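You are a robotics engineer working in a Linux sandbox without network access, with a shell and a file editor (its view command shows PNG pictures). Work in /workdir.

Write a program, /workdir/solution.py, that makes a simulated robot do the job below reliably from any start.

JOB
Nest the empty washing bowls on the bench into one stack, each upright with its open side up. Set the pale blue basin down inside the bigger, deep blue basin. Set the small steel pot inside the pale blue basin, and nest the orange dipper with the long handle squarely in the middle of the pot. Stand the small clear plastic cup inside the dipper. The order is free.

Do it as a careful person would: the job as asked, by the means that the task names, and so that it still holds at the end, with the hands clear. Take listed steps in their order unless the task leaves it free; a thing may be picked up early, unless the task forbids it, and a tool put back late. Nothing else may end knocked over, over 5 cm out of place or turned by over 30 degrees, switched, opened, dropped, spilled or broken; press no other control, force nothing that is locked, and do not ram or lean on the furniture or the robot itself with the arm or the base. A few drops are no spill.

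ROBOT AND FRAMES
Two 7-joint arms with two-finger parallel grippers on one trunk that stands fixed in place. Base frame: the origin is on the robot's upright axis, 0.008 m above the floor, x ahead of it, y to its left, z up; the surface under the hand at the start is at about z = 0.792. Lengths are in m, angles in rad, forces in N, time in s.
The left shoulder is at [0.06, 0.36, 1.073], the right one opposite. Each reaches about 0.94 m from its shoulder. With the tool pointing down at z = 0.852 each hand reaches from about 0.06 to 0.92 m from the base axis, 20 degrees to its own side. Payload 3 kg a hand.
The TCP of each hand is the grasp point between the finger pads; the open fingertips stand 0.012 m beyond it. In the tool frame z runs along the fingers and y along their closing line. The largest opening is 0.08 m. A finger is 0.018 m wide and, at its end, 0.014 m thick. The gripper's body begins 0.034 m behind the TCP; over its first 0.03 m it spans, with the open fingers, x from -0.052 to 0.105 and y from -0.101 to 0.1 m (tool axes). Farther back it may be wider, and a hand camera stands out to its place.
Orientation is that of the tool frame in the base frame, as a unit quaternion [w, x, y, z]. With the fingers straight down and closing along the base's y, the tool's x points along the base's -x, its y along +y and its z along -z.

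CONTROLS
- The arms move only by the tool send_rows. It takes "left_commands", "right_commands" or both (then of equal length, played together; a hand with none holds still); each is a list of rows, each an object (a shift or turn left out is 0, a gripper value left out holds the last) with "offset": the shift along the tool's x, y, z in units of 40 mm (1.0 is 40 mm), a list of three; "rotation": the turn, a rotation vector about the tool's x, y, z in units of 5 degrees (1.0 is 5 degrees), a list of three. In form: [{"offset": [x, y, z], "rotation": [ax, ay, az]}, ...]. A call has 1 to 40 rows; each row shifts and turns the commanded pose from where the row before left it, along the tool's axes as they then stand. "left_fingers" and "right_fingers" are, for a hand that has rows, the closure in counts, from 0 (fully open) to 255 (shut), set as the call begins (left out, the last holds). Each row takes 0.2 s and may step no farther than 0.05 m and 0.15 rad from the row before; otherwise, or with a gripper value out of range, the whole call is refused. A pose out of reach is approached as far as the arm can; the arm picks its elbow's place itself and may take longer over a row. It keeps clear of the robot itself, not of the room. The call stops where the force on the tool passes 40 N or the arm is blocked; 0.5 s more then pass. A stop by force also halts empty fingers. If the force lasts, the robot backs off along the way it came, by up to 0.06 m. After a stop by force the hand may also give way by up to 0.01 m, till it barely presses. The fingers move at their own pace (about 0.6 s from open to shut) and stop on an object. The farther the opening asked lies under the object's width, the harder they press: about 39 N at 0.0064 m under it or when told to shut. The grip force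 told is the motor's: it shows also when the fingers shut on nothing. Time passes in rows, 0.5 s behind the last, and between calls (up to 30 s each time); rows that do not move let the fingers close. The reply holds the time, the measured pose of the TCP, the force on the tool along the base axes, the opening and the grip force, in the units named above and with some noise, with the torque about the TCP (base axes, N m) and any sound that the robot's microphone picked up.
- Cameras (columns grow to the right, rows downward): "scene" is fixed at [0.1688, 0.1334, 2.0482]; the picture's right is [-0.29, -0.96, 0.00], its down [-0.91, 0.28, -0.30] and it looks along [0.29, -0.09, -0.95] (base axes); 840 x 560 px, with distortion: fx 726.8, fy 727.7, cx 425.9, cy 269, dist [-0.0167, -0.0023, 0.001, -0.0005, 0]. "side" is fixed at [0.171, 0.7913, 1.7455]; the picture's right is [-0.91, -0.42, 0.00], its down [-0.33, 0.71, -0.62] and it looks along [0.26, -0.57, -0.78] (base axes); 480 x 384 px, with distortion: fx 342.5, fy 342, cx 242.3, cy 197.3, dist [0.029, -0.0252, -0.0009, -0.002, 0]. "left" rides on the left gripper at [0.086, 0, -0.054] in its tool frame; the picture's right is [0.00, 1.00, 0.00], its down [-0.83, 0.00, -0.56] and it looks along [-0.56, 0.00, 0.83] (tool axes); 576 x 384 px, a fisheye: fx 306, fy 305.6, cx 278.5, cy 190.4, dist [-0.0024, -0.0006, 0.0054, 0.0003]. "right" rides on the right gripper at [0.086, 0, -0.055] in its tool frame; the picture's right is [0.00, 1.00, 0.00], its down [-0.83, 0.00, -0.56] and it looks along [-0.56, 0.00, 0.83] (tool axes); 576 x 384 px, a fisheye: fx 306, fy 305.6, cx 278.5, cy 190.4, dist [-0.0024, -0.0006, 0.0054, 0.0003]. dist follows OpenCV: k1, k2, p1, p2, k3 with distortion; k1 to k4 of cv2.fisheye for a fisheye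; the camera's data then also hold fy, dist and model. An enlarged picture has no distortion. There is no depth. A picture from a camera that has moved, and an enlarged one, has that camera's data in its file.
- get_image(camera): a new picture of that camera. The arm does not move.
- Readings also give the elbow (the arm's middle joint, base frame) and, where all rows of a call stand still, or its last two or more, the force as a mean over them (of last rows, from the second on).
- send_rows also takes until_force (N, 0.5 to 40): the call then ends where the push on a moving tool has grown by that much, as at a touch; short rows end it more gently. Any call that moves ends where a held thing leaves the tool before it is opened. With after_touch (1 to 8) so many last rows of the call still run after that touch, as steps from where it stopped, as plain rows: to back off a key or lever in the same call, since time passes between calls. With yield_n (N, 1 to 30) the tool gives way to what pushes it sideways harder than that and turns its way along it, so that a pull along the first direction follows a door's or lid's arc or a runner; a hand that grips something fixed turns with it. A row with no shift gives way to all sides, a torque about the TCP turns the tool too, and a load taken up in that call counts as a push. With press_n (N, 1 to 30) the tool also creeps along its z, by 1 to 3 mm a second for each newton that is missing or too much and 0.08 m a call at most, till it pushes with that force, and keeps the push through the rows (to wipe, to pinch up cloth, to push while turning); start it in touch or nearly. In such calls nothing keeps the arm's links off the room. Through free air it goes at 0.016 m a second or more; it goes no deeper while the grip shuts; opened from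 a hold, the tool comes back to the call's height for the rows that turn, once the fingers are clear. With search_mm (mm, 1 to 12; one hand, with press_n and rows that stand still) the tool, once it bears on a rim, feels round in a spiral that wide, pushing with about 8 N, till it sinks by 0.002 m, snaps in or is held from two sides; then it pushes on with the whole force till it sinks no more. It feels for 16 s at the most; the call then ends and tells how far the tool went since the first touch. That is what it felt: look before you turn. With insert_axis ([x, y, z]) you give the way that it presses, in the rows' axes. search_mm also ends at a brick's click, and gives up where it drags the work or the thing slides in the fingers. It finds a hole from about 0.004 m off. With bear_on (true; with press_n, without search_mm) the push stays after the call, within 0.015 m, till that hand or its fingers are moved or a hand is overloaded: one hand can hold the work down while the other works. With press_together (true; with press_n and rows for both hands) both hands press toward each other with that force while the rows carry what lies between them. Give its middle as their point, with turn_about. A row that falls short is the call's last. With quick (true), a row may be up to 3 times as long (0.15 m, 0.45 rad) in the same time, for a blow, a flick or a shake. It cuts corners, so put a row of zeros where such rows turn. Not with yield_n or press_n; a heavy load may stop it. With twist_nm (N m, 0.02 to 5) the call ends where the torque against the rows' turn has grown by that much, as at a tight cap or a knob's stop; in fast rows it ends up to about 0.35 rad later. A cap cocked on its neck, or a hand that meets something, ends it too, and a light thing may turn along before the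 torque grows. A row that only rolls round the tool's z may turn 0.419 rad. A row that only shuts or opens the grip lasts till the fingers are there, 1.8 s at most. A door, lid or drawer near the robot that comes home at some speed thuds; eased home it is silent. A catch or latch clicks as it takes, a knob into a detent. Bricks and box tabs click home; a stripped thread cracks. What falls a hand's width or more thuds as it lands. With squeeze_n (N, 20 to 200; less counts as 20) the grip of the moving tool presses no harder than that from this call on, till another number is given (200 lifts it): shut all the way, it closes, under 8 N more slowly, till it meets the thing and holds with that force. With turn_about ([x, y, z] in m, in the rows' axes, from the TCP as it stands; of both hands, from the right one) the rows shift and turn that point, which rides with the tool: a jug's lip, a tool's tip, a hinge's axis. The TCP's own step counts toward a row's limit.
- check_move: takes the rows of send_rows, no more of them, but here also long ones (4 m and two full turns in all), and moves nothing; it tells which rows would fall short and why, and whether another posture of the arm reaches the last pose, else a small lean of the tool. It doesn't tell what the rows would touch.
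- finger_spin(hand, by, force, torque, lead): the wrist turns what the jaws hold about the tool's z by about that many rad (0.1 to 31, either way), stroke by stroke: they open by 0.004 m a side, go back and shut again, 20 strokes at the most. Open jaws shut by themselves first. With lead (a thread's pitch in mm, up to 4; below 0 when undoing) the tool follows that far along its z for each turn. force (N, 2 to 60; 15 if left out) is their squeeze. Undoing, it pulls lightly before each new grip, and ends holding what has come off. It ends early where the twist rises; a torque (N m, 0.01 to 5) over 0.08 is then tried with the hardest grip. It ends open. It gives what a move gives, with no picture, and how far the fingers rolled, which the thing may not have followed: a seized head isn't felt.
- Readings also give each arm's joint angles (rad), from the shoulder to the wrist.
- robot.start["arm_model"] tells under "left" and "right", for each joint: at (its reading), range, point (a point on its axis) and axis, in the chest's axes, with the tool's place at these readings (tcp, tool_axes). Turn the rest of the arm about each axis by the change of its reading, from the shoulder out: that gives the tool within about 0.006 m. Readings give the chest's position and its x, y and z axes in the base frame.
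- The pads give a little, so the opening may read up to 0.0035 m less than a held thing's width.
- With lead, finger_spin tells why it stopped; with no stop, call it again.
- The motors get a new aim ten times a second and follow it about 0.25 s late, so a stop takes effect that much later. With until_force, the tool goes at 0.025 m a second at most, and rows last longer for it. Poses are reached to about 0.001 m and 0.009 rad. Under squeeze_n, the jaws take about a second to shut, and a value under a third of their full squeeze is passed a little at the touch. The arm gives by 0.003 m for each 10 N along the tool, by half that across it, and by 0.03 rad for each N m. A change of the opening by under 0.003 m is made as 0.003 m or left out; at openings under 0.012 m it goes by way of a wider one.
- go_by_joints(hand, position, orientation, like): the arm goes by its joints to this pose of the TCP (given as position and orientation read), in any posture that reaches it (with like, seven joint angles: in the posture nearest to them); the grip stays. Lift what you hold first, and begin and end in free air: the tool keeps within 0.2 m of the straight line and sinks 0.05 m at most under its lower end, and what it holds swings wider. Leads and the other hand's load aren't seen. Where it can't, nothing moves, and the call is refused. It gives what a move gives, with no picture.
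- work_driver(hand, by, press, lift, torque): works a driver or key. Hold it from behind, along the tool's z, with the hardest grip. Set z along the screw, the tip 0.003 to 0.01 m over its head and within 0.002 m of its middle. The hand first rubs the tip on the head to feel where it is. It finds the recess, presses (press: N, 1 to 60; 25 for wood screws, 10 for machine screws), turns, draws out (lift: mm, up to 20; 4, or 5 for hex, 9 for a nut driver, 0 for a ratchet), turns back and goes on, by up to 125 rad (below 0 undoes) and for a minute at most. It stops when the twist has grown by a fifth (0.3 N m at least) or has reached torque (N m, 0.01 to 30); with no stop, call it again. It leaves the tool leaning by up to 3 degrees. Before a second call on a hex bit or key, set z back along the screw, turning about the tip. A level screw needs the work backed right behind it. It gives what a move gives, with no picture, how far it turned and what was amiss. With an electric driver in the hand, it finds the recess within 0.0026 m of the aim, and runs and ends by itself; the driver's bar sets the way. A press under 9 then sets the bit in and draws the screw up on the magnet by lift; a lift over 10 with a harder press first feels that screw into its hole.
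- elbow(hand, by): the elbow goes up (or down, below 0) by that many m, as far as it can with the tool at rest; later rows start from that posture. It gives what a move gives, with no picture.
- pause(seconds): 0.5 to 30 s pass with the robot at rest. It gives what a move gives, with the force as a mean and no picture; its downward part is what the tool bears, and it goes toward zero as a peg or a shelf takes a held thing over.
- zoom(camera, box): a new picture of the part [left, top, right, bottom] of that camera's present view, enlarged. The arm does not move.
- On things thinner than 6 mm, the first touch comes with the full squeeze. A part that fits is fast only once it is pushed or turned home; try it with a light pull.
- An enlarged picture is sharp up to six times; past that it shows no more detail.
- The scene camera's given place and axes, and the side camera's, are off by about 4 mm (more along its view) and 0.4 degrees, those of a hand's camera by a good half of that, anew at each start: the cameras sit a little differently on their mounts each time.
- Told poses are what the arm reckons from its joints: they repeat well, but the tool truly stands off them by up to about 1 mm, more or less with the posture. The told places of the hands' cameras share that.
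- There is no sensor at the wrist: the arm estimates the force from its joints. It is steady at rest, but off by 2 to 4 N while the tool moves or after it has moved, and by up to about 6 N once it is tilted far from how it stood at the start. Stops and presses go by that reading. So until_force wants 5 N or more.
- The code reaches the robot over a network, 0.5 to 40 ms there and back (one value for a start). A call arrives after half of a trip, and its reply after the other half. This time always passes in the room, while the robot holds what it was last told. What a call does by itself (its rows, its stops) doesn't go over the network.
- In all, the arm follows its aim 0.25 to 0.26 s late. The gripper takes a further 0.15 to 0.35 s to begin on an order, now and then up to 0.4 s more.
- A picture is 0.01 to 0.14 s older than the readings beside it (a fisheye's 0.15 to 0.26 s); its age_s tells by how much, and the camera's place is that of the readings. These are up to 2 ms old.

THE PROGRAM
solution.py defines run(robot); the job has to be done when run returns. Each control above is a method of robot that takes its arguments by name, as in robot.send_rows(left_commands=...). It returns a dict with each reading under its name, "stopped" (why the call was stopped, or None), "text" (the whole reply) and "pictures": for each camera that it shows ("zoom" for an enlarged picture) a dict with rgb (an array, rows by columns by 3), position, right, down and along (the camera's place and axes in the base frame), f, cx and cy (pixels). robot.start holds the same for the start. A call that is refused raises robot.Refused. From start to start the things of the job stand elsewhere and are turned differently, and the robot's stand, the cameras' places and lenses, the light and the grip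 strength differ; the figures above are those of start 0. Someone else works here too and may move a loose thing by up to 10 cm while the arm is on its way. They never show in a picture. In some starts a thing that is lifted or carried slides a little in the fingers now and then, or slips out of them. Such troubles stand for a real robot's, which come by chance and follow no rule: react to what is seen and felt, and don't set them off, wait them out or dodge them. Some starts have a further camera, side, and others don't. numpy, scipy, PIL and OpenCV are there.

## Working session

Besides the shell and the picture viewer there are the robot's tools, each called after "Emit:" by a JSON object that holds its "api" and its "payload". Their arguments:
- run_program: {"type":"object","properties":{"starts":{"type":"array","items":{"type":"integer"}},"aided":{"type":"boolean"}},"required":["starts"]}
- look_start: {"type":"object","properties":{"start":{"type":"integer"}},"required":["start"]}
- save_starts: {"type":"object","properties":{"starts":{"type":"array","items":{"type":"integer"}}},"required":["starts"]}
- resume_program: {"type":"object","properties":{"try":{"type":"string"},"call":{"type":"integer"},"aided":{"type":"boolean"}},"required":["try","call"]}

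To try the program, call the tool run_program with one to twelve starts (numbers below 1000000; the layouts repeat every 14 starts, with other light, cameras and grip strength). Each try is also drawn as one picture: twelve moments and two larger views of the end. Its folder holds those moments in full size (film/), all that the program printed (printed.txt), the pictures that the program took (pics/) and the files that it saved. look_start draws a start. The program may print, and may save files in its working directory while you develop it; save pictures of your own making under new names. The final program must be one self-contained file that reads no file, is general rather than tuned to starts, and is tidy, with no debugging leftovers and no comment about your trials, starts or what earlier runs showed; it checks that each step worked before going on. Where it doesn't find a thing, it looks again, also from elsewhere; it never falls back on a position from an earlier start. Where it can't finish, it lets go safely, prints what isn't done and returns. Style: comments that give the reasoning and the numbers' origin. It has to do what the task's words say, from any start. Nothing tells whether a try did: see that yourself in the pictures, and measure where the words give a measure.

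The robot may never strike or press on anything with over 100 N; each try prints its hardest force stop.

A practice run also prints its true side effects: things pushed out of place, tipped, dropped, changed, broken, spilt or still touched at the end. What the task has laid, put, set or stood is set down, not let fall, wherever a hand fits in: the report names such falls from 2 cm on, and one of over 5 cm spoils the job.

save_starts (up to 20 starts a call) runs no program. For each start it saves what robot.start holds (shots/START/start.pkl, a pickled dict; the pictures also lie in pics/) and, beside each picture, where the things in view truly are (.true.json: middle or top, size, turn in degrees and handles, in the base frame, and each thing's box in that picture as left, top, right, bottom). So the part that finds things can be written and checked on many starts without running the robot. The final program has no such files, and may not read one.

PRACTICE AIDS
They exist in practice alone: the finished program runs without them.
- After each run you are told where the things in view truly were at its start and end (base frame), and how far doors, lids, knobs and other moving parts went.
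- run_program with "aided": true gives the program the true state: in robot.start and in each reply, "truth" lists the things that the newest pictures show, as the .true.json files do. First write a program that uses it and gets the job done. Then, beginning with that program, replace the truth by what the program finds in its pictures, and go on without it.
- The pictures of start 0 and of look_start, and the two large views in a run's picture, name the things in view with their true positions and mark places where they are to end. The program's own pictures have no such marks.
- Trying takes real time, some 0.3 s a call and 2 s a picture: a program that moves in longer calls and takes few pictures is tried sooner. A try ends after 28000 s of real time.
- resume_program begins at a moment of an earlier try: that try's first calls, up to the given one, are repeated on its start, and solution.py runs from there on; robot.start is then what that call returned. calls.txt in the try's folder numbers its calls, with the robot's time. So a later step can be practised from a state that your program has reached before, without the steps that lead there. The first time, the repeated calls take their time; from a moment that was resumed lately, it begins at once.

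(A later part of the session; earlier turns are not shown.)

```bash
cd /workdir && cat dev/src/04_arm.py dev/src/05_plan.py
```

```text
# ---------------------------------------------------------------------------------------------
# Moving
# ---------------------------------------------------------------------------------------------

# Lengths of a 0.2 s row. Even a blind hit at the near pace stays far under 100 N.
FREE_PACE, NEAR_PACE, TOUCH_PACE = 0.035, 0.014, 0.004
TOUCH = 6  # N; the arm's estimate of the force wanders by up to 4 N while it moves
WIDE_OPEN = 0.08


class Setback(Exception):
    """A step did not go as planned, so the state of the work has to be looked at again."""


class Arm:
    """One arm with its gripper and its camera."""

    def __init__(self, robot, side):
        self.robot, self.side = robot, side
        start = robot.start
        self.shoulder = np.add(start["chest position"],
                               np.dot(start["arm_model"][side]["point"][0], start["chest axes"]))
        self.outward = np.sign(self.shoulder[1])
        self.mount_error = np.zeros(3)
        self._read(start)

    def _read(self, reply):
        w, x, y, z = reply[self.side + "_orientation"]
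        self.pose = (shift(*reply[self.side + "_position"])
                     @ turn(*Rotation.from_quat([x, y, z, w]).as_rotvec()))
        self.opening = reply[self.side + "_opening"]

    def _to_shoulder(self, poses):
        return apply(inverse(poses), self.shoulder[None])[..., 0, :]

    def _twist(self, poses):
        """The last joint's angle from mid-range; the hand is mounted 45 degrees off it."""
        return wrap(heading(self._to_shoulder(poses)) + self.outward * 45 * DEG)

    def wrist(self, poses):
        """By the arm's model it lies 0.207 m behind the TCP and 0.088 m toward the shoulder."""
        offsets = 0.088 * unit(level(self._to_shoulder(poses))) - 0.207 * UP
        return apply(poses, offsets[..., None, :])[..., 0, :]

    def strain(self, poses):
        """A cost that is about 0 for easy poses and infinite for those out of reach.

        The straight arm spans 0.72 m to the wrist, and the last joint turns 164 degrees either way.
        """
        span, twist = length(self.wrist(poses) - self.shoulder), self._twist(poses)
        cost = (np.maximum(np.abs(span - 0.5) - 0.12, 0) / 0.06) ** 2 + (twist / (130 * DEG)) ** 4
        return np.where((span < 0.712) & (np.abs(twist) < 150 * DEG), cost, np.inf)

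    def line(self, start, end, pace=FREE_PACE, turn_pace=0.14):
        """Poses along a straight line; the hand turns the way round that its last joint allows."""
        whole = end[:3, :3] @ start[:3, :3].T
        yaw = np.arctan2(whole[1, 0] - whole[0, 1], whole[0, 0] + whole[1, 1])
        if abs(yaw) > 20 * DEG:
            before, after = (self._twist(pose) + heading(pose[:3, 3] - self.shoulder)
                             for pose in (start, end))
            yaw = after - before + wrap(yaw - (after - before))
        lean = turn_between(turn(z=yaw) @ start, end)
        count = 1 + int(max(length((end - start)[:3, 3]) / pace,
                            (abs(yaw) + length(lean)) / turn_pace))
        shares = np.arange(1, count + 1) / count
        poses = turn(z=yaw * shares) @ start @ turn(*np.outer(lean, shares))
        poses[:, :3, 3] = start[:3, 3] + np.outer(shares, (end - start)[:3, 3])
        return list(poses)

    def _rows(self, waypoints, pace, turn_pace):
        poses = [self.pose]
        for waypoint in waypoints:
            poses += self.line(poses[-1], waypoint, pace, turn_pace)
        return [{"offset": ((inverse(a) @ b)[:3, 3] / 0.04).tolist(),
                 "rotation": (turn_between(a, b) / (5 * DEG)).tolist()}
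                for a, b in zip(poses, poses[1:])]

    def _send(self, rows, **options):
        """Play rows, 40 to a call; gives the reason if the robot stopped them."""
        for first in range(0, len(rows), 40):
            reply = self.robot.send_rows(**{self.side + "_commands": rows[first:first + 40]},
                                         **options)
            self._read(reply)
            if reply["stopped"]:
                return reply["stopped"]
        return None

    def reaches(self, *waypoints):
        rows = self._rows(waypoints, 0.3, 1.0)
        try:
            reply = self.robot.check_move(**{self.side + "_commands": rows})
        except self.robot.Refused:
            return False
        return "fall short" not in reply["text"]

    def move(self, *waypoints, pace=FREE_PACE):
        # A picture is up to 0.26 s old; after two still rows it shows the hand at rest.
        stopped = self._send(self._rows(waypoints, pace, min(0.14, 10 * pace)) + [{}] * 2)
        if stopped or length((self.pose - waypoints[-1])[:3, 3]) > 0.012:
            raise Setback(f"the {self.side} hand did not arrive: {stopped or 'it fell short'}")

    def feel(self, pose):
        """Move slowly; gives whether a touch ended the move."""
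        stopped = self._send(self._rows([pose], TOUCH_PACE, 0.04), until_force=TOUCH)
        if stopped and "as was asked" not in stopped:
            raise Setback(f"the {self.side} hand was stopped: {stopped}")
        return bool(stopped)

    @property
    def holds_something(self):
        """For shut jaws: empty they read 0, on the thinnest wall nearly 3 mm."""
        return self.opening > 0.001

    def set_jaws(self, opening, squeeze=200):
        # Four still rows and the call's last 0.5 s cover the gripper's delay and its stroke.
        self._send([{}] * 4, squeeze_n=squeeze,
                   **{self.side + "_fingers": round(255 * (1 - opening / WIDE_OPEN))})

    def release(self, opening):
        """Open to the given width, but by 3 mm a side at least."""
        self.set_jaws(min(max(opening, self.opening + 0.006), WIDE_OPEN))

    def look(self):
        picture = self.robot.get_image(camera=self.side)["pictures"][self.side]
        return View(picture, self.pose, self.opening, self.mount_error)


# ---------------------------------------------------------------------------------------------
# Planning
# ---------------------------------------------------------------------------------------------

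@dataclass(frozen=True)
class Handling:
    """How a bowl is taken and set into the one beneath it."""
    depth: float  # of the grip under the rim
    gap: float  # opening of the jaws on the bench
    stack_gap: float  # and in the stack, where the bowl beneath leaves no room for more
    squeeze: float  # N; 200 is the full grip, 20 the lightest
    offsets: tuple  # how far it may end from the middle of the bowl beneath, least and most
    tip: float = 0.0  # it is lowered with the pinched side raised, to make room for the hand
    aside: float = 0.0  # and this far off the middle, away from the hand


# The dipper's handle reaches 0.02 m farther than the pale basin's wall allows at its height, so
# the dipper can stand squarely in the pot only if the pot stands off the basin's middle.
POT_OFFSET = 0.027

HANDLING = {
    PALE: Handling(0.014, 0.044, 0.044, 200, (0, 0.045), tip=15 * DEG, aside=-0.012),
    POT: Handling(0.015, 0.030, 0.030, 200, (0.019, 0.050), tip=4 * DEG),
    DIPPER: Handling(0.015, 0.030, 0.026, 200, (0, 0.008)),
    CUP: Handling(0.004, WIDE_OPEN, 0.066, 20, (0, 0.028)),
}

# The hand does not fit between the two basins' walls. So once the pale basin rests on its far
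# foot edge, the hand rolls inward round the rim as it lowers the near side: (tip, aside, roll).
LOWERING = ((8 * DEG, 0.0, 24 * DEG), (5 * DEG, 0.004, 35 * DEG), (3 * DEG, 0.006, 43 * DEG),
            (1 * DEG, 0.008, 53 * DEG))

TRAVEL = 0.28  # over the bench: above every rim and bottle, with the wrist under the wall shelf
HOVER = shift(z=-0.05)  # back from a grip, where the fingertips are some 2 cm clear of the rim
YAWS = turn(z=np.arange(0, 360, 15) * DEG)
NEST, STAND, LAY = "nest", "stand", "lay"

HAND_BLOCKS = [block((-0.022, 0.022), (-0.101, 0.101), (-0.100, -0.034)),  # the body's ends
               block((-0.032, 0.032), (-0.070, 0.070), (-0.125, -0.034)),  # its middle
               block((-0.052, 0.105), (-0.022, 0.022), (-0.085, -0.034)),  # the camera's mount
               block((-0.050, 0.050), (-0.050, 0.050), (-0.290, -0.100))]  # the wrist


def hand_points(opening):
    """Points every 5 mm along the hand's edges, which join corners that differ in one index bit."""
    edges = [(corners[i], corners[i | bit]) for corners in finger_blocks(opening) + HAND_BLOCKS
             for i in range(8) for bit in (1, 2, 4) if not i & bit]
    return np.concatenate([np.linspace(a, b, 2 + int(length(b - a) / 0.005)) for a, b in edges])


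def room(poses, points, bowls, bench=-np.inf):
    """For each pose of some points: their least distance to the bowls and the bench."""
    # Many of the planner's choices share a pose, since the bowls are round.
    distinct, index = np.unique(poses.reshape(-1, 16).round(5) + 0.0, axis=0, return_inverse=True)
    least = []
    for first in range(0, len(distinct), 100):
        placed = apply(distinct[first:first + 100].reshape(-1, 4, 4), points)
        gaps = [placed[..., 2] - bench] + [bowl.distance(placed) for bowl in bowls]
        least.append(np.min(gaps, axis=(0, 2)))
    return np.concatenate(least)[index].reshape(poses.shape[:-2])


def tightness(gaps):
    """A cost for passing things closely; under 3 mm the cameras' error could mean a touch."""
    return np.where(gaps > 0.003, (np.maximum(0.02 - gaps, 0) / 0.008) ** 2, np.inf)


def cheapest(costs):
    """Indices of a few finite costs to try in turn: the best ones, then ever less alike ones."""
    order = np.argsort(costs, axis=None)[:np.isfinite(costs).sum()]
    return [np.unravel_index(order[rank], costs.shape)
            for rank in 2 ** np.arange(12) - 1 if rank < len(order)]


@dataclass(frozen=True, eq=False)
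class Grips:
    """Ways to take a bowl, as tool poses in its frame."""
    picks: np.ndarray  # while the jaws shut
    holds: np.ndarray  # once it hangs in them
    costs: np.ndarray


def combinations_of(*degrees):
    return (np.ravel(values) * DEG for values in np.meshgrid(*degrees))


def on_wall(bowl, around, z):
    """Frames on a bowl's wall, with x pointing out of it and z up along it."""
    return (turn(z=around) @ shift(bowl.scale * bowl.shape.radius_at(z), 0, bowl.scale * z)
            @ turn(y=np.arctan(bowl.shape.slope)))


def pinches(bowl):
    """Grips on the wall, with one finger inside and one outside.

    Pitching the hand about its closing line lengthens the reach or gets at a fallen bowl. Rolling
    it inward gets it past a neighbour; the bowl then swings into line as it is lifted.
    """
    around, side, pitch, roll = combinations_of(range(0, 360, 15), (-90, 90), range(-45, 46, 15),
                                                (0, 12, 24))
    wall = on_wall(bowl, around, bowl.shape.height - HANDLING[bowl.shape].depth)
    jaws = turn(z=side) @ DOWN @ turn(y=pitch)
    return Grips(wall @ turn(y=-roll) @ jaws, wall @ jaws, (np.abs(pitch) + 2 * roll) / (8 * DEG))


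def clasps(bowl):
    """Grips on the outside of the cup, which is the one bowl that fits between the jaws.

    They go across whichever end is nearer to the hand. Where a neighbour leaves no room for that,
    a lying cup can also be taken from its floor to its rim.
    """
    around, pitch = combinations_of(range(0, 360, 15), range(-180, 180, 10))
    half = bowl.scale * bowl.shape.height / 2
    z = half + (half - HANDLING[bowl.shape].depth) * np.clip(2 * np.cos(pitch), -1, 1)
    across = (turn(z=around) @ shift(z=z - 0.004 * np.sin(2 * np.abs(pitch))) @ DOWN @ turn(y=pitch)
              @ shift(z=-0.004 * np.abs(np.sin(pitch))))
    around, side = combinations_of(range(0, 360, 15), (-90, 90))
    along = on_wall(bowl, around, half) @ shift(-0.008) @ turn(y=-90 * DEG) @ turn(z=side)
    grips = np.concatenate([across, along])
    return Grips(grips, grips, np.append(np.abs(pitch) / (8 * DEG), np.full(len(along), 25)))


def tipped(bowl, holds, tip, aside, roll=0.0):
    """Tool poses, in the frame of the bowl's goal, that hold it tipped onto its far foot edge."""
    tcp = np.moveaxis(holds[..., :3, 3], -1, 0)
    toward_hand = turn(z=heading(holds[..., :3, 3]))
    foot = bowl.scale * bowl.shape.foot
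    tipping = toward_hand @ shift(-aside - foot) @ turn(y=-tip) @ shift(foot) @ inverse(toward_hand)
    rolling = shift(*tcp) @ toward_hand @ turn(y=-roll) @ inverse(toward_hand) @ shift(*-tcp)
    return tipping @ rolling @ holds


class Planner:
    """Rates grips and places by how much room they leave and how easily an arm gets there.

    A bowl's aim is to NEST in the stack or, for a change of grip, to STAND or LAY on the bench.
    """

    def __init__(self, scene, arms):
        self.scene, self.arms = scene, arms

    def high(self, poses):
        return at_height(poses, self.scene.bench + TRAVEL)

    def nearest_arm(self, place):
        return min(self.arms, key=lambda arm: length(arm.shoulder - place))

    def goals(self, bowl, aim):
        """Poses for a bowl to end in, which differ only in how it is turned."""
        if aim == NEST:
            return self._stack_goals(bowl.shape)
        turns = YAWS if aim == STAND else (YAWS[:, None] @ turn(y=90 * DEG) @ YAWS)
        poses = turns.reshape(-1, 4, 4) @ shift(z=-bowl.shape.height / 2)
        x, y, _ = self._free_spot(bowl)
        return shift(x, y, self.scene.bench - apply(poses, bowl.skin())[..., 2].min(1)) @ poses

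    def _stack_goals(self, shape):
        bowls, turns = self.scene.bowls, YAWS
        place = bowls[beneath(shape)].place
        if shape is POT:
            # The handle will point toward the arm that brings the dipper: the shortest reach.
            shoulder = self.nearest_arm(bowls.get(DIPPER, bowls[POT]).place).shoulder
            place = place + POT_OFFSET * unit(level(place - shoulder))
        if shape is DIPPER:  # the handle points across the pale basin's middle
            turns = turn(z=heading(bowls[PALE].place - place) + np.array([0, -10, 10]) * DEG)
        x, y, _ = place
        return shift(x, y, self.scene.support(shape, x, y)) @ turns

    def _free_spot(self, bowl):
        """A spot between those that the bowls have left, since no other things stand there."""
        scene = self.scene
        left = [scene.first_seen[shape].place for shape in (PALE, POT, DIPPER)
                if shape in scene.first_seen]
        spots = np.array([a + share * (b - a) for share in (0.5, 0.25, 0.75, 0.0, 1.0)
                          for a, b in zip(left, np.roll(left, -1, 0))])
        gaps = room(at_height(shift(*spots.T), scene.bench), bowl.skin(), scene.others(bowl.shape))
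        return spots[np.argmax(np.minimum(gaps, 0.12))]  # the first with room for the hand

    def tools(self, bowl, holds, aim):
        """The tool's poses at the goals, for each goal and each of the holds."""
        how = HANDLING[bowl.shape]
        if aim == NEST:
            holds = tipped(bowl, holds, how.tip, how.aside)
        return self.goals(bowl, aim)[:, None] @ holds

    def _effort(self, arm, poses):
        """The cost of getting an arm down to the poses. Its wrist is some 0.14 m thick."""
        gaps = self.scene.bowls[BIG].distance(arm.wrist(poses)) - 0.07
        return arm.strain(poses) + arm.strain(self.high(poses)) + tightness(gaps)

    def _pick_costs(self, bowl, picks):
        scene, hand = self.scene, hand_points(HANDLING[bowl.shape].gap)
        way_in = np.array([picks, picks @ shift(z=-0.02), picks @ HOVER])
        way_down = shift(z=np.array([[0.04], [0.08]])) @ way_in[-1]
        gaps = room(np.concatenate([way_in, way_down]), hand, scene.others(bowl.shape), scene.bench)
        return np.where(room(way_in, hand, [bowl]).min(0) > 0.002, tightness(gaps.min(0)), np.inf)

    def _put_costs(self, bowl, holds, aim, starts, arms):
        """The tool's poses at the goals, and for each arm the cost of going there from starts."""
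        scene, how = self.scene, HANDLING[bowl.shape]
        puts = self.tools(bowl, holds, aim)
        # In the stack the fingers need no margin for the last 5 mm of their opening stroke.
        hand = hand_points(how.stack_gap - 0.01 if aim == NEST else how.gap)
        costs = (tightness(room(puts, hand, scene.others(bowl.shape), scene.bench))
                 + 0.2 * np.linalg.norm((puts - starts)[..., :3, :3], axis=(-2, -1)))
        stages = [puts]
        if aim == NEST and bowl.shape is PALE:
            stages.append(self.goals(bowl, aim)[:, None] @ tipped(bowl, holds, *LOWERING[-1]))
        return puts, np.array([costs + self._effort(arm, np.array(stages)).max(0) for arm in arms])

    def ways_to_pick(self, bowl, aims):
        """Yields arm, hold and the tool's poses for picking and putting, the easiest first."""
        grips = clasps(bowl) if bowl.shape is CUP else pinches(bowl)
        costs = grips.costs + self._pick_costs(bowl, bowl.pose @ grips.picks)
        usable = np.isfinite(costs)
        if not usable.any():
            return
        picks, holds = bowl.pose @ grips.picks[usable], grips.holds[usable]
        costs = np.array([costs[usable] + self._effort(arm, picks) for arm in self.arms])
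        for aim in aims:
            puts, put_costs = self._put_costs(bowl, holds, aim, picks, self.arms)
            for arm, goal, grip in cheapest(costs[:, None] + put_costs):
                yield self.arms[arm], holds[grip], picks[grip], puts[goal, grip]

    def ways_to_put(self, arm, bowl, hold, aims):
        """Yields aim, index of the goal and the tool's pose for a held bowl, the easiest first."""
        for aim in aims:
            puts, costs = self._put_costs(bowl, hold[None], aim, arm.pose, [arm])
            for _, goal, _ in cheapest(costs):
                yield aim, goal, puts[goal, 0]
```

```bash
cd /workdir && cat dev/src/06_job.py
```

```text
# ---------------------------------------------------------------------------------------------
# The job
# ---------------------------------------------------------------------------------------------

LOOKING = DOWN @ turn(y=15 * DEG)  # the hand camera then looks nearly straight down

# Where each hand looks from (ahead, to its own side, over the bench); the second round is for
# what the first did not show.
VIEWPOINTS = (((0.45, 0.55, 0.385), (0.45, 0.15, 0.385)),
              ((0.36, 0.78, 0.32), (0.62, 0.38, 0.30), (0.36, 0.05, 0.32)))

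MAX_STEPS = 50  # the job takes 9 when nothing goes wrong, righting a fallen cup 6 more


@dataclass(eq=False)
class Load:
    """A bowl in a hand; hold is the tool's pose in the bowl's frame."""
    arm: Arm
    shape: Shape
    hold: np.ndarray
    aims: tuple
    tries: int = 0


class Job:
    def __init__(self, robot):
        self.mishaps = (Setback, robot.Refused)
        self.arms = [Arm(robot, "left"), Arm(robot, "right")]
        self.scene = Scene()
        self.planner = Planner(self.scene, self.arms)
        self.load = None
        self.set_down = set()  # the bowls that a hand has lowered into the stack

    # Getting about. One arm works at a time, while the other waits at its side.

    def rise(self, arm):
        high = self.planner.high(arm.pose)
        if arm.pose[2, 3] < high[2, 3] - 0.01:
            arm.move(high, pace=NEAR_PACE)

    def travel(self, arm, pose):
        if not np.allclose(arm.pose, pose, atol=0.02):
            self.rise(arm)
            arm.move(pose)

    def park(self, arm):
        """Wait at the side, with the camera looking across the bench."""
        self.travel(arm, shift(0.36, 0.58 * arm.outward, self.scene.bench + 0.35)
                    @ turn(z=-70 * DEG * arm.outward) @ DOWN @ turn(y=-25 * DEG))

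    def other(self, arm):
        return self.arms[1 - self.arms.index(arm)]

    def make_way_for(self, arm):
        self.park(self.other(arm))

    # Looking

    def look_from(self, arm, poses):
        self.make_way_for(arm)
        views = []
        for pose in poses:
            self.travel(arm, pose)
            if arm.opening < 0.06:
                arm.set_jaws(WIDE_OPEN)  # shut fingers stand in the middle of the view
            views.append(arm.look())
        if arm.mount_error.any():
            return views
        arm.mount_error = mount_error(views)
        return [View(view.picture, view.tool, view.opening, arm.mount_error) for view in views]

    def look_at(self, arm, place, sides=(-0.08, 0.08)):
        """Views from either side of a place, far enough apart to show depth and tilt."""
        away = level(place - arm.shoulder)
        facing = shift(*arm.shoulder) @ turn(z=heading(away))
        reach = np.clip(length(away), 0.35, 0.63)
        poses = facing @ shift(reach, np.array(sides)) @ LOOKING
        return self.look_from(arm, self.planner.high(poses))

    def survey(self):
        """Find every bowl, from further viewpoints if the first ones don't show it."""
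        views, missing = [], ORDER
        for viewpoints in VIEWPOINTS:
            x, y, z = np.transpose(viewpoints)
            for arm in self.arms:
                views += self.look_from(arm, shift(x, arm.outward * y, self.scene.bench + z) @ LOOKING)
            missing = [shape for shape in missing
                       if not (self.confirm(shape, views) or self.scene.find(shape, views))]
            missing = [shape for shape in missing if not self.look_for(shape, views)]
            if not missing:
                return

    def confirm(self, shape, views):
        """Whether a bowl still is about where it was. If it isn't, it counts as lost."""
        scene = self.scene
        if shape is POT and POT in self.set_down:
            if DIPPER not in scene.bowls or self.is_in_big(DIPPER):
                return True  # the dipper hides it, and its own outline would pass for the pot's
        if shape in scene.bowls and not scene.track(shape, views):
            self.lose(shape)
        return shape in scene.bowls

    def lose(self, shape):
        self.scene.lose(shape)
        self.set_down.discard(shape)

    def look_for(self, shape, views):
        """Look closely where a bowl was last seen; gives whether it is found, in whatever pose."""
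        if shape not in self.scene.last_seen:
            return False
        place = self.scene.last_seen[shape].middle
        close = self.look_at(self.planner.nearest_arm(place), place, (-0.12, 0.0, 0.12))
        return self.scene.find_fallen(shape, views + close)

    def look_at_load(self):
        """Measure how the bowl hangs in the fingers; gives the views and whether it has slid."""
        scene, load = self.scene, self.load
        guess = replace(scene.bowls[load.shape], pose=load.arm.pose @ inverse(load.hold))
        scene.bowls[load.shape] = guess
        if not load.arm.holds_something:
            self.load = None
            self.lose(load.shape)
            raise Setback(f"the {load.shape.name} is not in the fingers")
        tool, views = load.arm.pose, [load.arm.look()]
        if load.shape is PALE:  # it overfills its own hand's picture and hides the big basin
            views.append(self.other(load.arm).look())
        matcher = Matcher(load.shape, views, scene.others(load.shape))
        # Between the pads it can shift and turn a little, but hardly move along the closing line.
        spread = np.array([0.002, 0.0005, 0.003, 0.05, 0.05, 0.06, 0])
        bowl = matcher.refine(guess, spread, frame=tool)
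        if bowl.match < FAIR:
            bowl = matcher.refine(guess, 4 * spread, (20, 10, 5, 2.5, 1.5), tool)
        if bowl.match < FAIR:
            load.aims = (STAND, LAY)  # not knowing how it hangs, take it anew
            return views, True
        scene.bowls[load.shape] = bowl
        load.hold = inverse(bowl.pose) @ tool
        return views, bowl.pose[:3, 2] @ guess.pose[:3, 2] < np.cos(8 * DEG)

    # Picking and putting

    def pick(self, shape, aims):
        """Take a bowl in a grip that also serves its aim; gives False if there is none."""
        high, bowl = self.planner.high, self.scene.bowls[shape]
        for arm, hold, pick, put in self.planner.ways_to_pick(bowl, aims):
            self.make_way_for(arm)
            if arm.reaches(high(pick @ HOVER), pick, high(pick), high(put), put):
                break
        else:
            return False
        self.reach_for(arm, shape, inverse(bowl.pose) @ pick)
        self.set_down.discard(shape)
        self.load = Load(arm, shape, hold, aims)
        arm.set_jaws(0, HANDLING[shape].squeeze)
        arm.move(shift(*self.way_out(self.scene.bowls[shape])) @ arm.pose, pace=NEAR_PACE)
        return True

    def reach_for(self, arm, shape, grip):
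        """Bring the open jaws to a grip, measuring the bowl anew on the way."""
        bowls = self.scene.bowls
        planned = bowls[shape].pose @ grip
        arm.set_jaws(HANDLING[shape].gap)
        self.travel(arm, self.planner.high(planned @ HOVER))
        views = []
        for _ in ("from high up", "from close by"):
            views.append(arm.look())
            seen = self.scene.track(shape, views)
            pose = bowls[shape].pose @ grip
            if length((pose - planned)[:3, 3]) > 0.015:
                raise Setback(f"the {shape.name} has been moved")
            arm.move(pose @ HOVER, pace=NEAR_PACE)
        if not seen:
            raise Setback(f"the {shape.name} is not where it was")
        if arm.feel(pose):
            arm.move(pose @ HOVER, pace=NEAR_PACE)
            raise Setback(f"the hand met something on its way to the {shape.name}")

    def way_out(self, bowl):
        """The first short lift, which also draws a bowl out from under the big basin's rim."""
        big = self.scene.bowls[BIG]
        if self.is_in_big(bowl.shape):
            return 0.03 * UP
        nearest = length(level(apply(bowl.pose, bowl.skin()) - big.place)).min()
        overlap = big.scale * (BIG.rim + BIG.lip) + 0.012 - nearest
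        return 0.03 * UP + max(overlap, 0) * unit(level(bowl.middle - big.place))

    def carry(self, end):
        """Take the load to above the end pose, no higher than it takes to clear every rim.

        It passes 6 cm over the bench and 3.5 cm over a bowl, and climbs on a ramp before one.
        """
        scene, load = self.scene, self.load
        poses = np.array([load.arm.pose] + load.arm.line(load.arm.pose, end))
        points = apply(poses, np.concatenate([apply(inverse(load.hold), scene.bowls[load.shape].skin()),
                                              hand_points(load.arm.opening)]))
        ground = scene.bench + 0.06
        for other in scene.others(load.shape):
            skin = apply(other.pose, other.skin())
            beside = length(level(points - other.middle)) - length(level(skin - other.middle)).max()
            ground = np.maximum(ground, skin[:, 2].max() + 0.035 - 1.5 * np.maximum(beside - 0.04, 0))
        load.arm.move(*(shift(z=(ground - points[..., 2]).max(1)) @ poses))

    def put(self):
        """Set the load into the stack or, if it can't go there as it is held, on the bench."""
        scene, planner, load = self.scene, self.planner, self.load
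        arm, shape, how = load.arm, load.shape, HANDLING[load.shape]
        load.tries += 1
        if load.tries > 3:
            load.aims = (STAND, LAY)
        self.look_at_load()
        for aim, goal, end in planner.ways_to_put(arm, scene.bowls[shape], load.hold, load.aims):
            if load.tries < 6 and arm.reaches(planner.high(arm.pose), planner.high(end), end):
                break
        else:
            self.let_go()
            raise Setback(f"no place for the {shape.name} is within reach")
        self.carry(planner.goals(scene.bowls[shape], aim)[goal] @ load.hold)

        # One picture shows both the load and the bowl beneath, so the camera's errors cancel.
        for close_by in (False, True):
            views, slid = self.look_at_load()
            if aim == NEST and slid:
                raise Setback(f"the {shape.name} has slid in the fingers")
            if aim == NEST and not scene.track(beneath(shape), views) and not close_by:
                raise Setback(f"the {beneath(shape).name} is not in sight")
            end = planner.tools(scene.bowls[shape], load.hold[None], aim)[goal, 0]
            arm.move(shift(z=0.06) @ end, pace=NEAR_PACE)

        # The cameras tell the height to some 4 mm, so the last bit goes by touch.
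        arm.feel(shift(z=-0.008) @ end)
        if not arm.holds_something or aim == NEST and arm.pose[2, 3] > end[2, 3] + 0.012:
            raise Setback(f"the {shape.name} did not get down to its place")
        bowl = replace(scene.bowls[shape], pose=planner.goals(scene.bowls[shape], aim)[goal], match=0)
        if aim == NEST and shape is PALE:
            arm.set_jaws(0, 20)  # lightly, so that the rim can turn between the pads
            arm.move(*(bowl.pose @ tipped(bowl, load.hold, *stage) for stage in LOWERING), pace=0.006)
        arm.release(how.stack_gap if aim == NEST else how.gap)
        self.load, scene.bowls[shape] = None, bowl
        if aim == NEST:
            self.set_down.add(shape)
        else:
            arm.move(arm.pose @ HOVER, pace=NEAR_PACE)
        self.check_put(arm, bowl, aim)

    def check_put(self, arm, bowl, aim):
        """Measure where the bowl has come to stand, and those in the stack beneath it."""
        views = self.look_at(arm, bowl.middle)
        for shape in ORDER[:ORDER.index(bowl.shape) + 1] if aim == NEST else [bowl.shape]:
            if not self.confirm(shape, views):
                raise Setback(f"the {shape.name} is not where it was put")

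    def let_go(self):
        """Lower the load where it is, until it touches, and open the jaws."""
        load, self.load = self.load, None
        self.lose(load.shape)
        load.arm.feel(at_height(load.arm.pose, self.scene.bench + 0.015))
        load.arm.release(HANDLING[load.shape].gap)

    # Deciding

    def is_in_big(self, shape):
        bowls = self.scene.bowls
        if shape not in bowls:
            return False
        x, y, z = bowls[BIG].local(bowls[shape].middle[None])[0]
        return np.hypot(x, y) < BIG.radius_at(z)

    def is_nested(self, shape):
        bowl, under = (self.scene.bowls.get(each) for each in (shape, beneath(shape)))
        if bowl is None or under is None:
            return False
        offset, (least, most) = bowl.place - under.place, HANDLING[shape].offsets
        return (is_upright(bowl) and abs(offset[2] - FLOOR) < 0.015
                and least <= length(level(offset)) <= most)

    def undone(self):
        """The lowest bowl that is not yet in its place, and all that belong above it."""
        return list(itertools.dropwhile(
            lambda shape: shape in self.set_down and self.is_nested(shape), ORDER[1:]))

    def pick_next(self):
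        """Pick what brings the stack on; gives False if nothing does."""
        undone = self.undone()
        if not undone or not {BIG, undone[0]} <= self.scene.bowls.keys():
            return False
        # What has fallen into the stack comes out first. Where the hand can't get at it, the
        # stack is taken down from the top until it can.
        inside = [shape for shape in (CUP, DIPPER, POT) if self.is_in_big(shape)]
        strays = set(inside) & set(undone)
        for shape in inside if strays else undone[:1]:
            is_next = shape is undone[0] and strays <= {shape}
            if self.pick(shape, (NEST, STAND, LAY) if is_next else (STAND, LAY)):
                return True
            if is_next and self.is_nested(shape):  # it slipped into place, where no hand fits
                self.set_down.add(shape)
                return True
        return False

    def work(self):
        unsure = True
        for _ in range(MAX_STEPS):
            try:
                if self.load:
                    self.put()
                elif unsure:
                    self.survey()
                    unsure = False
                elif not self.pick_next():
                    return
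            except self.mishaps as mishap:
                print(f"Looking again: {mishap}")
                unsure = True

    def withdraw(self):
        """Leave both hands empty and clear of the work."""
        for arm in self.arms:
            try:
                if self.load and self.load.arm is arm:
                    self.let_go()
                self.park(arm)
            except self.mishaps as mishap:
                print(f"Not done: the {arm.side} hand is not clear: {mishap}")


def run(robot):
    job = Job(robot)
    job.work()
    job.withdraw()
    for shape in job.undone():
        print(f"Not done: the {shape.name} is not nested in the {beneath(shape).name}.")
```

```bash
cd /workdir && cat dev/wrap.py dev/drop.py dev/lg.sh dev/ds.py dev/cupset.py dev/t15.py; ls; ls tries 2>/dev/null | tail -50
```

```text
# ---- development wrapper: logs against the truth, saves the views ----
import pickle, time, contextlib, traceback, sys
def tilt_of(pose): return np.arccos(np.clip(pose[2, 2], -1, 1))
_N={BIG:'big blue basin',PALE:'pale blue basin',POT:'steel pot',DIPPER:'orange water dipper',CUP:'clear dosing cup'}
class _Spy:
    def __init__(s,r):
        s.r=r; s.Refused=r.Refused; s.T={}; s.n=0; s.state=None; s.start=s.note(r.start)
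    def note(s,o):
        for t in o.get('truth') or []: s.T[t['name']]=t
        if 'left_position' in o: s.state={k:v for k,v in o.items() if k not in('pictures','truth','text','arm_model')}
        return o
    def send_rows(s,**k):
        s.n+=1; o=s.note(s.r.send_rows(**k)); h='left' if 'left_commands' in k else 'right'
        print(f"#{s.n} t{o['clock']} {h[0]} n{len(k[h+'_commands'])}",{a:b for a,b in k.items() if 'commands' not in a} or '',np.round(o[h+'_position'],3),'F',o[h+'_wrist_force'],'op',o[h+'_opening'],o[h+'_grasp_force'],('STOP '+o['stopped'][:110]) if o['stopped'] else '',o.get('heard',''))
        return o
    def check_move(s,**k):
        s.n+=1; o=s.note(s.r.check_move(**k)); print(f'#{s.n} check',o['text'][:200]); return o
    def get_image(s,camera):
        s.n+=1; o=s.note(s.r.get_image(camera=camera))
        p=dict(o['pictures'][camera]); p.pop('rgb')
        pickle.dump(dict(p,truth=dict(s.T),state=s.state,camera=camera,n=s.n),open(f'v{s.n:03d}.pkl','wb')); print(f'#{s.n} pic',camera); return o
    def __getattr__(s,name):
        def f(**k):
            s.n+=1; o=s.note(getattr(s.r,name)(**k)); print(f'#{s.n}',name,k); return o
        return f
def _err(b):
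    if b is None: return 'none'
    t=_spy.T.get(_N[b.shape]); s=f"{b.shape.name[:6]} at {np.round(b.place,3)} tilt {tilt_of(b.pose)/DEG:.1f} s {b.scale:.3f} m {b.match:.2f}"
    if t:
        c=apply(b.pose,np.array([[0.053 if b.shape.handle else 0,0,t['size'][2]/2]]))[0]
        s+=f" | err {np.round((c-t['centre'])*1000,1)} truetilt {t['tilt']}"
    return s
def _hook(cls,name,show):
    f=getattr(cls,name)
    def g(self,*a,**k):
        t0=time.process_time()
        try: r=f(self,*a,**k)
        except Setback as e: print('   ',name,'SETBACK',e); raise
        print('   ',name,show(self,r,*a),f'({time.process_time()-t0:.1f}s)'); return r
    setattr(cls,name,g)
_hook(Scene,'find',lambda s,r,sh,*a:_err(s.bowls.get(sh))+f' bench {s.bench:.4f}')
_hook(Scene,'track',lambda s,r,sh,*a:_err(s.bowls.get(sh))+('' if r else ' UNSEEN'))
_hook(Matcher,'search',lambda s,r,*a:'   '+_err(r))
_hook(Job,'look_at_load',lambda s,r,*a:_err(s.scene.bowls[s.load.shape])+f' tcp r,z {np.hypot(*s.load.hold[:2,3]):.4f} {s.load.hold[2,3]:.4f}')
_hook(Scene,'find_fallen',lambda s,r,sh,*a:_err(s.bowls.get(sh)))
_reach0=Job.reach_for
def _reach(self,arm,shape,grip):
    b=self.scene.bowls[shape]; P=b.pose@grip
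    print(f"    PICK {shape.name} {arm.side} az {heading(P[:3,3]-b.place)/DEG:.0f} z {np.round(P[:3,2],2)} x {np.round(P[:3,0],2)} rel {np.round(grip[:3,2],2)}")
    return _reach0(self,arm,shape,grip)
Job.reach_for=_reach
_cp0=Job.check_put
def _cp(self,arm,bowl,aim):
    print(('Looking ' if aim!=NEST else '    ')+'PUT',bowl.shape.name,aim); return _cp0(self,arm,bowl,aim)
Job.check_put=_cp
_run=run
def run(robot):
    global _spy
    np.set_printoptions(suppress=True)
    _spy=_Spy(robot)
    with open('log.txt','w') as f, contextlib.redirect_stdout(f):
        try: _run(_spy)
        except Exception: traceback.print_exc(file=f); print('Not done: CRASH')
    L=[l.strip().replace('Looking again: the ','').replace('Looking ','').replace('hand did not arrive: stopped in row','')[:100].split('; the commanded')[0] for l in open('log.txt') if l.startswith(('Looking','Not done')) and 'forced' not in l and not ('not in the fingers' in l and '_DROP' in globals())]
    print(' | '.join(L if len(L)<16 else L[:12]+['...']+L[-3:]))


# ---- development only: imitates slips at random rows while chosen things are carried ----
import zlib
MAX_STEPS=90
_DROP=dict(left={DIPPER:3,CUP:4},pending=None)
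_send0=Arm._send; _init0=Job.__init__
def _init(self,robot):
    _init0(self,robot); _DROP['g']=np.random.default_rng(zlib.crc32(robot.start['pictures']['left']['rgb'].tobytes()))
Job.__init__=_init
_carry0=Job.carry
def _carry(self,end):
    sh=self.load.shape
    if _DROP['left'].get(sh) and length(level(end[:3,3]-self.scene.bowls[BIG].place))<0.2:
        _DROP['left'][sh]-=1; _DROP['armed']=_DROP['g'].uniform(0.1,1.15); _DROP['shape']=sh
    _carry0(self,end)
Job.carry=_carry
def _send(self,rows,**k):
    if _DROP.get('armed') is None: return _send0(self,rows,**k)
    if _DROP['armed']>1: _DROP['armed']=(_DROP['armed']-1)*6; return _send0(self,rows,**k)
    n=max(0,int(_DROP['armed']*(len(rows)-3))); _DROP['armed']=None; _DROP['pending']=_DROP['shape']
    if n: _send0(self,rows[:n],**k)
    _send0(self,rows[n:n+4],squeeze_n=200,**{self.side+'_fingers':round(255*(1-min(0.08,self.opening+(0.024 if _DROP['shape'] is PALE else 0.013))/0.08))})
    self.set_jaws(0)
    return 'forced'
Arm._send=_send
_survey0=Job.survey
def _survey(self):
    _survey0(self)
    sh=_DROP['pending']
    if sh:
        _DROP['pending']=None; t=_spy.T[_N[sh]]; b=_spy.T[_N[BIG]]; f=self.scene.bowls.get(sh)
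        print(f"Looking #{_spy.n} {sh.name.split()[-1]} tilt {t['tilt']} r {np.hypot(*np.subtract(t['centre'],b['centre'])[:2]):.2f} up {t['centre'][2]-b['foot_top_z'][0]:.2f}", 'SEEN '+_err(f).split('tilt',1)[1].split('true')[0] if f else 'UNSEEN')
Job.survey=_survey
#!/bin/sh
# lg.sh RUN FROM TO
awk -v a="$2" -v b="$3" '/^#/{n=substr($1,2)+0} n>=a&&n<=b' /workdir/runs/$1/log.txt | grep -v " pic " | sed "s/'squeeze_n'/sq/; s/'until_force'/uf/; s/'left_fingers'/f/; s/'right_fingers'/f/; s/the force on the tool changed.*/TOUCH/; s/  */ /g" | cut -c1-160
import glob,pickle,time,sys,os
import numpy as np,cv2
exec(''.join(open(f).read() for f in sorted(glob.glob('/workdir/dev/src/*.py'))))
from mont import mont
def tilt_of(pose): return np.arccos(np.clip(pose[2, 2], -1, 1))
NAMES={BIG:'big blue basin',PALE:'pale blue basin',POT:'steel pot',DIPPER:'orange water dipper',CUP:'clear dosing cup'}
def tool_of(st,h):
    q=st[h+'_orientation']; T=shift(*st[h+'_position']); T[:3,:3]=Rotation.from_quat([*q[1:],q[0]]).as_matrix(); return T
def loadview(f,mount=None):
    p=pickle.load(open(f,'rb')); st=p['state']
    h=min(('left','right'),key=lambda h:np.linalg.norm(np.array(st[h+'_position'])-p['position']))
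    v=View(p,tool_of(st,h),st[h+'_opening'],mount[h] if mount else (0,0,0)); v.hand=h; v.truth=p.get('truth'); v.tool=tool_of(st,h); return v
def truebowl(T,shape):
    t=T[NAMES[shape]]; c=np.array(t['centre']); c[2]-=t['size'][2]/2
    P=shift(*c)@turn(z=t['yaw']*DEG)
    if shape.handle: P=P@shift(-0.053)
    return Bowl(shape,P)
def overlay(v,bowls,s=2,mask=True):
    im=v.picture['rgb'][...,::-1].copy()
    if mask: im[~v.open_view]//=2
    im=cv2.resize(im,None,fx=s,fy=s,interpolation=cv2.INTER_CUBIC)
    for b in bowls:
        P,_,vis=outline(b.shape,b.local(v.eye[None]),48)
        W=apply(b.pose,P[0]*b.scale)[vis[0]]
        for u in np.stack(v.pixels(W),-1):
            if np.all(np.abs(u)<5000): cv2.circle(im,tuple(np.round((u+.5)*s-.5).astype(int).tolist()),2,(0,0,255),-1)
    return im

def startviews(d):
    import json,re
    out={}
    for h in('left','right'):
        p=json.load(open(f'{d}/pics/000_{h}.json')); p['rgb']=cv2.imread(f'{d}/pics/000_{h}.png')[...,::-1]
        out[h]=p
    return out

def centre_of(b,T):
    t=T[NAMES[b.shape]]; return apply(b.pose,np.array([[0.053 if b.shape.handle else 0,0,t['size'][2]/2]]))[0]
def cerr(b,T):
    t=T[NAMES[b.shape]]
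    return f"{b.shape.name[:6]} err {np.round((centre_of(b,T)-t['centre'])*1000,1)} tilt {tilt_of(b.pose)/DEG:.1f}/{t['tilt']} s {b.scale:.3f} m {b.match:.2f}"

def runviews(d):
    if not os.path.isdir(d): d='/workdir/runs/'+d
    pn=[f for f in sorted(glob.glob(d+'/pics/*.png')) if not os.path.basename(f).startswith('000')]
    P=[]
    for f,g in zip(sorted(glob.glob(d+'/v*.pkl')),pn):
        p=pickle.load(open(f,'rb')); p['rgb']=np.ascontiguousarray(cv2.imread(g)[...,::-1]); P.append(p)
    def mk(p,m=(0,0,0)):
        h=p['camera']; v=View(p,tool_of(p['state'],h),p['state'][h+'_opening'],m); v.truth=p['truth']; v.hand=h; return v
    M={h:mount_error([mk(p) for p in [p for p in P if p['camera']==h][:2]]) for h in('left','right')}
    class D(dict):
        def __missing__(s,n): s[n]=mk([p for p in P if p['n']==n][0],M[[p for p in P if p['n']==n][0]['camera']]); return s[n]
    out=D(); out.ns=[p['n'] for p in P]; out.M=M
    return out

class FakeRobot:
    class Refused(Exception): pass
    def __init__(s): s.start=pickle.load(open('/workdir/shots/0/start.pkl','rb'))
    def check_move(s,**k): return {'text':'ok'}
def fakejob(bowls,bench):
    j=Job(FakeRobot()); j.scene.bench=bench; j.scene.bowls={b.shape:b for b in bowls}; j.scene.first_seen=dict(j.scene.bowls); j.make_way_for=lambda a:None; return j
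from ds import *
def case(r,lo,hi):
    V=runviews(r); ns=[n for n in V.ns if lo<=n<=hi]; vs=[V[n] for n in ns]; T=vs[-1].truth
    sc=Scene(); sc.bench=T[NAMES[BIG]]['foot_top_z'][0]+0.001
    for sh in ORDER[:4]: sc.bowls[sh]=truebowl(T,sh)
    sc.first_seen=dict(sc.bowls); return sc,vs,T,ns
import ds
from cupset import *
MODE={}
def outline2(shape, eyes, count):
    eye = eyes[:, None, :]; parts=[]
    out=ring(1,0,count); around=np.cross(UP,out)
    facing=(eye*out).sum(-1)>shape.radius_at(eye[...,2])
    mouth=eye[...,2]>shape.height; base=eye[...,2]<0
    m=MODE['m']
    rimv={'all':True,'sil':facing!=mouth,'opq':facing|mouth,'mix':(facing!=mouth)|(eye[...,2]>0.6*length(eye))}[m]
    footv={'all':True,'sil':facing!=base,'opq':facing|base|(eye[...,2]>0.8*length(eye)),'mix':(facing!=base)|(np.abs(eye[...,2])>0.6*length(eye))}[m]
    mid=ring(shape.rim,shape.height,count)
    parts.append((mid+shape.lip*unit(np.cross(mid-eye,around)),around,rimv))
    parts.append((ring(shape.foot+WALL/2,0.001,count),around,footv))
    grazing = shape.radius_at(eye[..., 2]) / (np.hypot(eye[..., 0], eye[..., 1]) + 1e-9)
    heights = np.linspace(0.1, 0.9, count // MODE['k']) * (shape.height - shape.lip)
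    radii = shape.radius_at(heights) + WALL / 2
    for sign in (-1, 1):
        angle = np.arctan2(eye[..., 1], eye[..., 0]) + sign * np.arccos(np.clip(grazing, -1, 1))
        outward = np.stack([np.cos(angle), np.sin(angle), 0 * angle], -1)
        parts.append((outward * radii[:, None] + UP * heights[:, None], outward * shape.slope + UP, np.abs(grazing) < 1))
    sizes = [(len(eyes), part[0].shape[-2]) for part in parts]
    points, tangents = (np.concatenate([np.broadcast_to(part[i], size + (3,)) for part, size in zip(parts, sizes)],1, dtype=np.float32) for i in (0, 1))
    exists = np.concatenate([np.broadcast_to(part[2], size) for part, size in zip(parts, sizes)], 1)
    return points,tangents,exists
ds.outline=outline2
CASES=[('016_start28',250,266),('015_start23',102,116),('011_start7',223,246),('011_start0',110,133),('011_start1',200,223),('016_start29',262,273),('016_start30',210,223),('016_start31',0,13),('015_start24',0,13),('015_start26',0,13)]
if __name__=='__main__':
  for r,lo,hi in CASES[int(sys.argv[1])::2]:
    sc,vs,T,ns=case(r,lo,hi); t=T[NAMES[CUP]]; c=np.array(t['centre'])
    M=Matcher(CUP,vs,sc.others(CUP),1.0); g=Bowl(CUP,shift(*c)@shift(z=-.035))
    near=np.concatenate([sc._landings(g,0.006,o,2500) for o in(False,True)])
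    far=np.concatenate([sc._landings(g,0.2,o,25000) for o in(False,True)]); far=far[length((far[:,:3,3]+.035*far[:,:3,2]-c)[:,:2])>0.06]
    s=f"{r} n{len(vs)} tilt {t['tilt']}: "
    for m,k in(('all',4),('sil',2),('opq',2),('mix',2)):
        MODE.update(m=m,k=k)
        a=M.search(near,1.0,FREE_SPREAD,3); b=M.search(far,1.0,FREE_SPREAD,6)
        s+=f" | {m} {a.match:.2f}/{b.match:.2f} e{1000*length(a.middle-c):.0f} t{tilt_of(a.pose)/DEG:.0f}"
    print(s,flush=True)
dev
pics
runs
shots
solution.py
start0
```

```bash
cd /workdir && ls runs | tr '\n' ' '; echo; grep -n "Looking\|PICK\|PUT\|Not done" runs/016_start29/log.txt | cut -c1-170
```

```text
002_start0 003_start0 004_start0 005_start0 006_start12 006_start2 006_start4 006_start5 006_start6 006_start7 006_start8 006_start9 007_start2 007_start8 007_start9 008_start101 008_start102 008_start103 008_start106 008_start107 008_start109 008_start110 008_start111 008_start99 009_start2 010_start2 011_start0 011_start1 011_start3 011_start4 011_start5 011_start6 011_start7 011_start8 012_start3 012_start4 012_start6 013_start4 013_start6 014_start20 014_start21 014_start22 014_start6 015_start23 015_start24 015_start25 015_start26 015_start27 015_start28 016_start27 016_start28 016_start29 016_start30 016_start31 
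23:    PICK pale blue basin left az 150 z [ 0.37 -0.22 -0.9 ] x [ 0.5   0.87 -0.  ] rel [ 0.37 -0.22 -0.9 ]
55:    PUT pale blue basin nest
66:    PICK steel pot left az -150 z [ 0.04  0.02 -1.  ] x [-0.5   0.87 -0.  ] rel [ 0.04  0.02 -1.  ]
92:    PUT steel pot nest
105:    PICK orange dipper right az -20 z [-0.15  0.06 -0.99] x [-0.35 -0.94 -0.  ] rel [-0.04 -0.15 -0.99]
130:Looking PUT orange dipper stand
140:    PICK orange dipper left az -135 z [ 0.29 -0.07 -0.95] x [-0.65  0.71 -0.26] rel [ 0.08  0.29 -0.95]
150:Looking again: the orange dipper is not where it was
169:    PICK orange dipper right az -45 z [-0.11  0.11 -0.99] x [-0.71 -0.71 -0.  ] rel [-0.11 -0.11 -0.99]
194:Looking PUT orange dipper stand
204:    PICK orange dipper left az -121 z [ 0.3  -0.   -0.95] x [-0.81  0.53 -0.26] rel [-0.    0.3  -0.95]
222:Looking again: the left hand did not arrive: forced
224:Looking again: the orange dipper is not in the fingers
243:Looking #165 dipper tilt 0 r 0.01 up 0.06 SEEN  0.0 s 0.990 m 0.69 | err [-2.1 -2.1  4.9] 
246:    PICK orange dipper left az -161 z [ 0.15  0.05 -0.99] x [-0.33  0.94 -0.  ] rel [-0.14  0.08 -0.99]
264:Looking again: the left hand did not arrive: forced
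266:Looking again: the orange dipper is not in the fingers
283:Looking #192 dipper tilt 0 r 0.01 up 0.06 SEEN  0.0 s 0.990 m 0.71 | err [-1.8 -3.   5.5] 
286:    PICK orange dipper left az -168 z [ 0.15  0.03 -0.99] x [-0.2   0.98 -0.  ] rel [-0.14  0.08 -0.99]
308:Looking again: the left hand did not arrive: forced
310:Looking again: the orange dipper is not in the fingers
329:Looking #221 dipper tilt 0 r 0.01 up 0.06 SEEN  0.0 s 0.990 m 0.70 | err [-1.6 -3.   5.2] 
332:    PICK orange dipper left az -158 z [ 0.15  0.06 -0.99] x [-0.38  0.93 -0.  ] rel [-0.14  0.08 -0.99]
359:    PUT orange dipper nest
370:    PICK clear cup left az 0 z [ 0. -0. -1.] x [-0.5   0.87 -0.  ] rel [ 0. -0. -1.]
388:Looking again: the left hand did not arrive: forced
390:Looking again: the clear cup is not in the fingers
408:Looking #273 cup tilt 84 r 0.45 up 0.03 SEEN  0.0 s 0.988 m 0.60 | err [  40.3 -418.4   20.7] 
411:    PICK clear cup left az 0 z [ 0. -0. -1.] x [-0.5   0.87 -0.  ] rel [ 0. -0. -1.]
422:Looking again: the clear cup is not where it was
441:    PICK clear cup left az 0 z [ 0. -0. -1.] x [-0.5   0.87 -0.  ] rel [ 0. -0. -1.]
452:Looking again: the clear cup is not where it was
471:    PICK clear cup left az 0 z [ 0. -0. -1.] x [-0.5   0.87 -0.  ] rel [ 0. -0. -1.]
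482:Looking again: the clear cup is not where it was
500:    PICK orange dipper left az -162 z [ 0.15  0.05 -0.99] x [-0.32  0.95 -0.  ] rel [-0.11  0.11 -0.99]
527:Looking again: no place for the orange dipper is within reach
547:    PICK orange dipper left az -176 z [ 0.16  0.01 -0.99] x [-0.07  1.   -0.  ] rel [-0.08  0.14 -0.99]
574:Looking again: no place for the orange dipper is within reach
594:    PICK orange dipper left az -156 z [ 0.14  0.06 -0.99] x [-0.4   0.92 -0.  ] rel [-0.11  0.11 -0.99]
621:Looking again: no place for the orange dipper is within reach
643:    PICK orange dipper left az -163 z [ 0.15  0.05 -0.99] x [-0.29  0.96 -0.  ] rel [-0.11  0.11 -0.99]
670:Looking again: no place for the orange dipper is within reach
691:    PICK orange dipper left az -165 z [ 0.15  0.04 -0.99] x [-0.25  0.97 -0.  ] rel [-0.11  0.11 -0.99]
718:Looking again: no place for the orange dipper is within reach
739:    PICK orange dipper left az -152 z [ 0.14  0.07 -0.99] x [-0.47  0.88 -0.  ] rel [-0.14  0.08 -0.99]
766:Looking again: no place for the orange dipper is within reach
787:    PICK orange dipper left az -164 z [ 0.15  0.04 -0.99] x [-0.28  0.96 -0.  ] rel [-0.11  0.11 -0.99]
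814:Looking again: no place for the orange dipper is within reach
835:    PICK orange dipper left az -167 z [ 0.15  0.04 -0.99] x [-0.23  0.97 -0.  ] rel [-0.11  0.11 -0.99]
862:Looking again: no place for the orange dipper is within reach
883:    PICK orange dipper left az -153 z [ 0.14  0.07 -0.99] x [-0.45  0.89 -0.  ] rel [-0.14  0.08 -0.99]
910:Looking again: no place for the orange dipper is within reach
931:    PICK orange dipper left az -149 z [ 0.14  0.08 -0.99] x [-0.51  0.86 -0.  ] rel [-0.14  0.08 -0.99]
958:Looking again: no place for the orange dipper is within reach
980:    PICK orange dipper left az -144 z [ 0.13  0.09 -0.99] x [-0.59  0.81 -0.  ] rel [-0.14  0.08 -0.99]
1007:Looking again: no place for the orange dipper is within reach
1028:    PICK orange dipper left az -140 z [ 0.12  0.1  -0.99] x [-0.64  0.77 -0.  ] rel [-0.14  0.08 -0.99]
1055:Looking again: no place for the orange dipper is within reach
1121:    PICK clear cup left az -158 z [ 0.86  0.38 -0.35] x [0.33 0.12 0.94] rel [ 0.47 -0.81 -0.34]
1128:Looking again: the left hand did not arrive: stopped in row 10 (left hand): the arm was blocked (forearm on something outside); the commanded pose is now the measure
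1192:    PICK orange dipper left az -138 z [ 0.12  0.11 -0.99] x [-0.67  0.74 -0.  ] rel [-0.14  0.08 -0.99]
1218:    PUT orange dipper nest
1230:Not done: the clear cup is not nested in the orange dipper.
```

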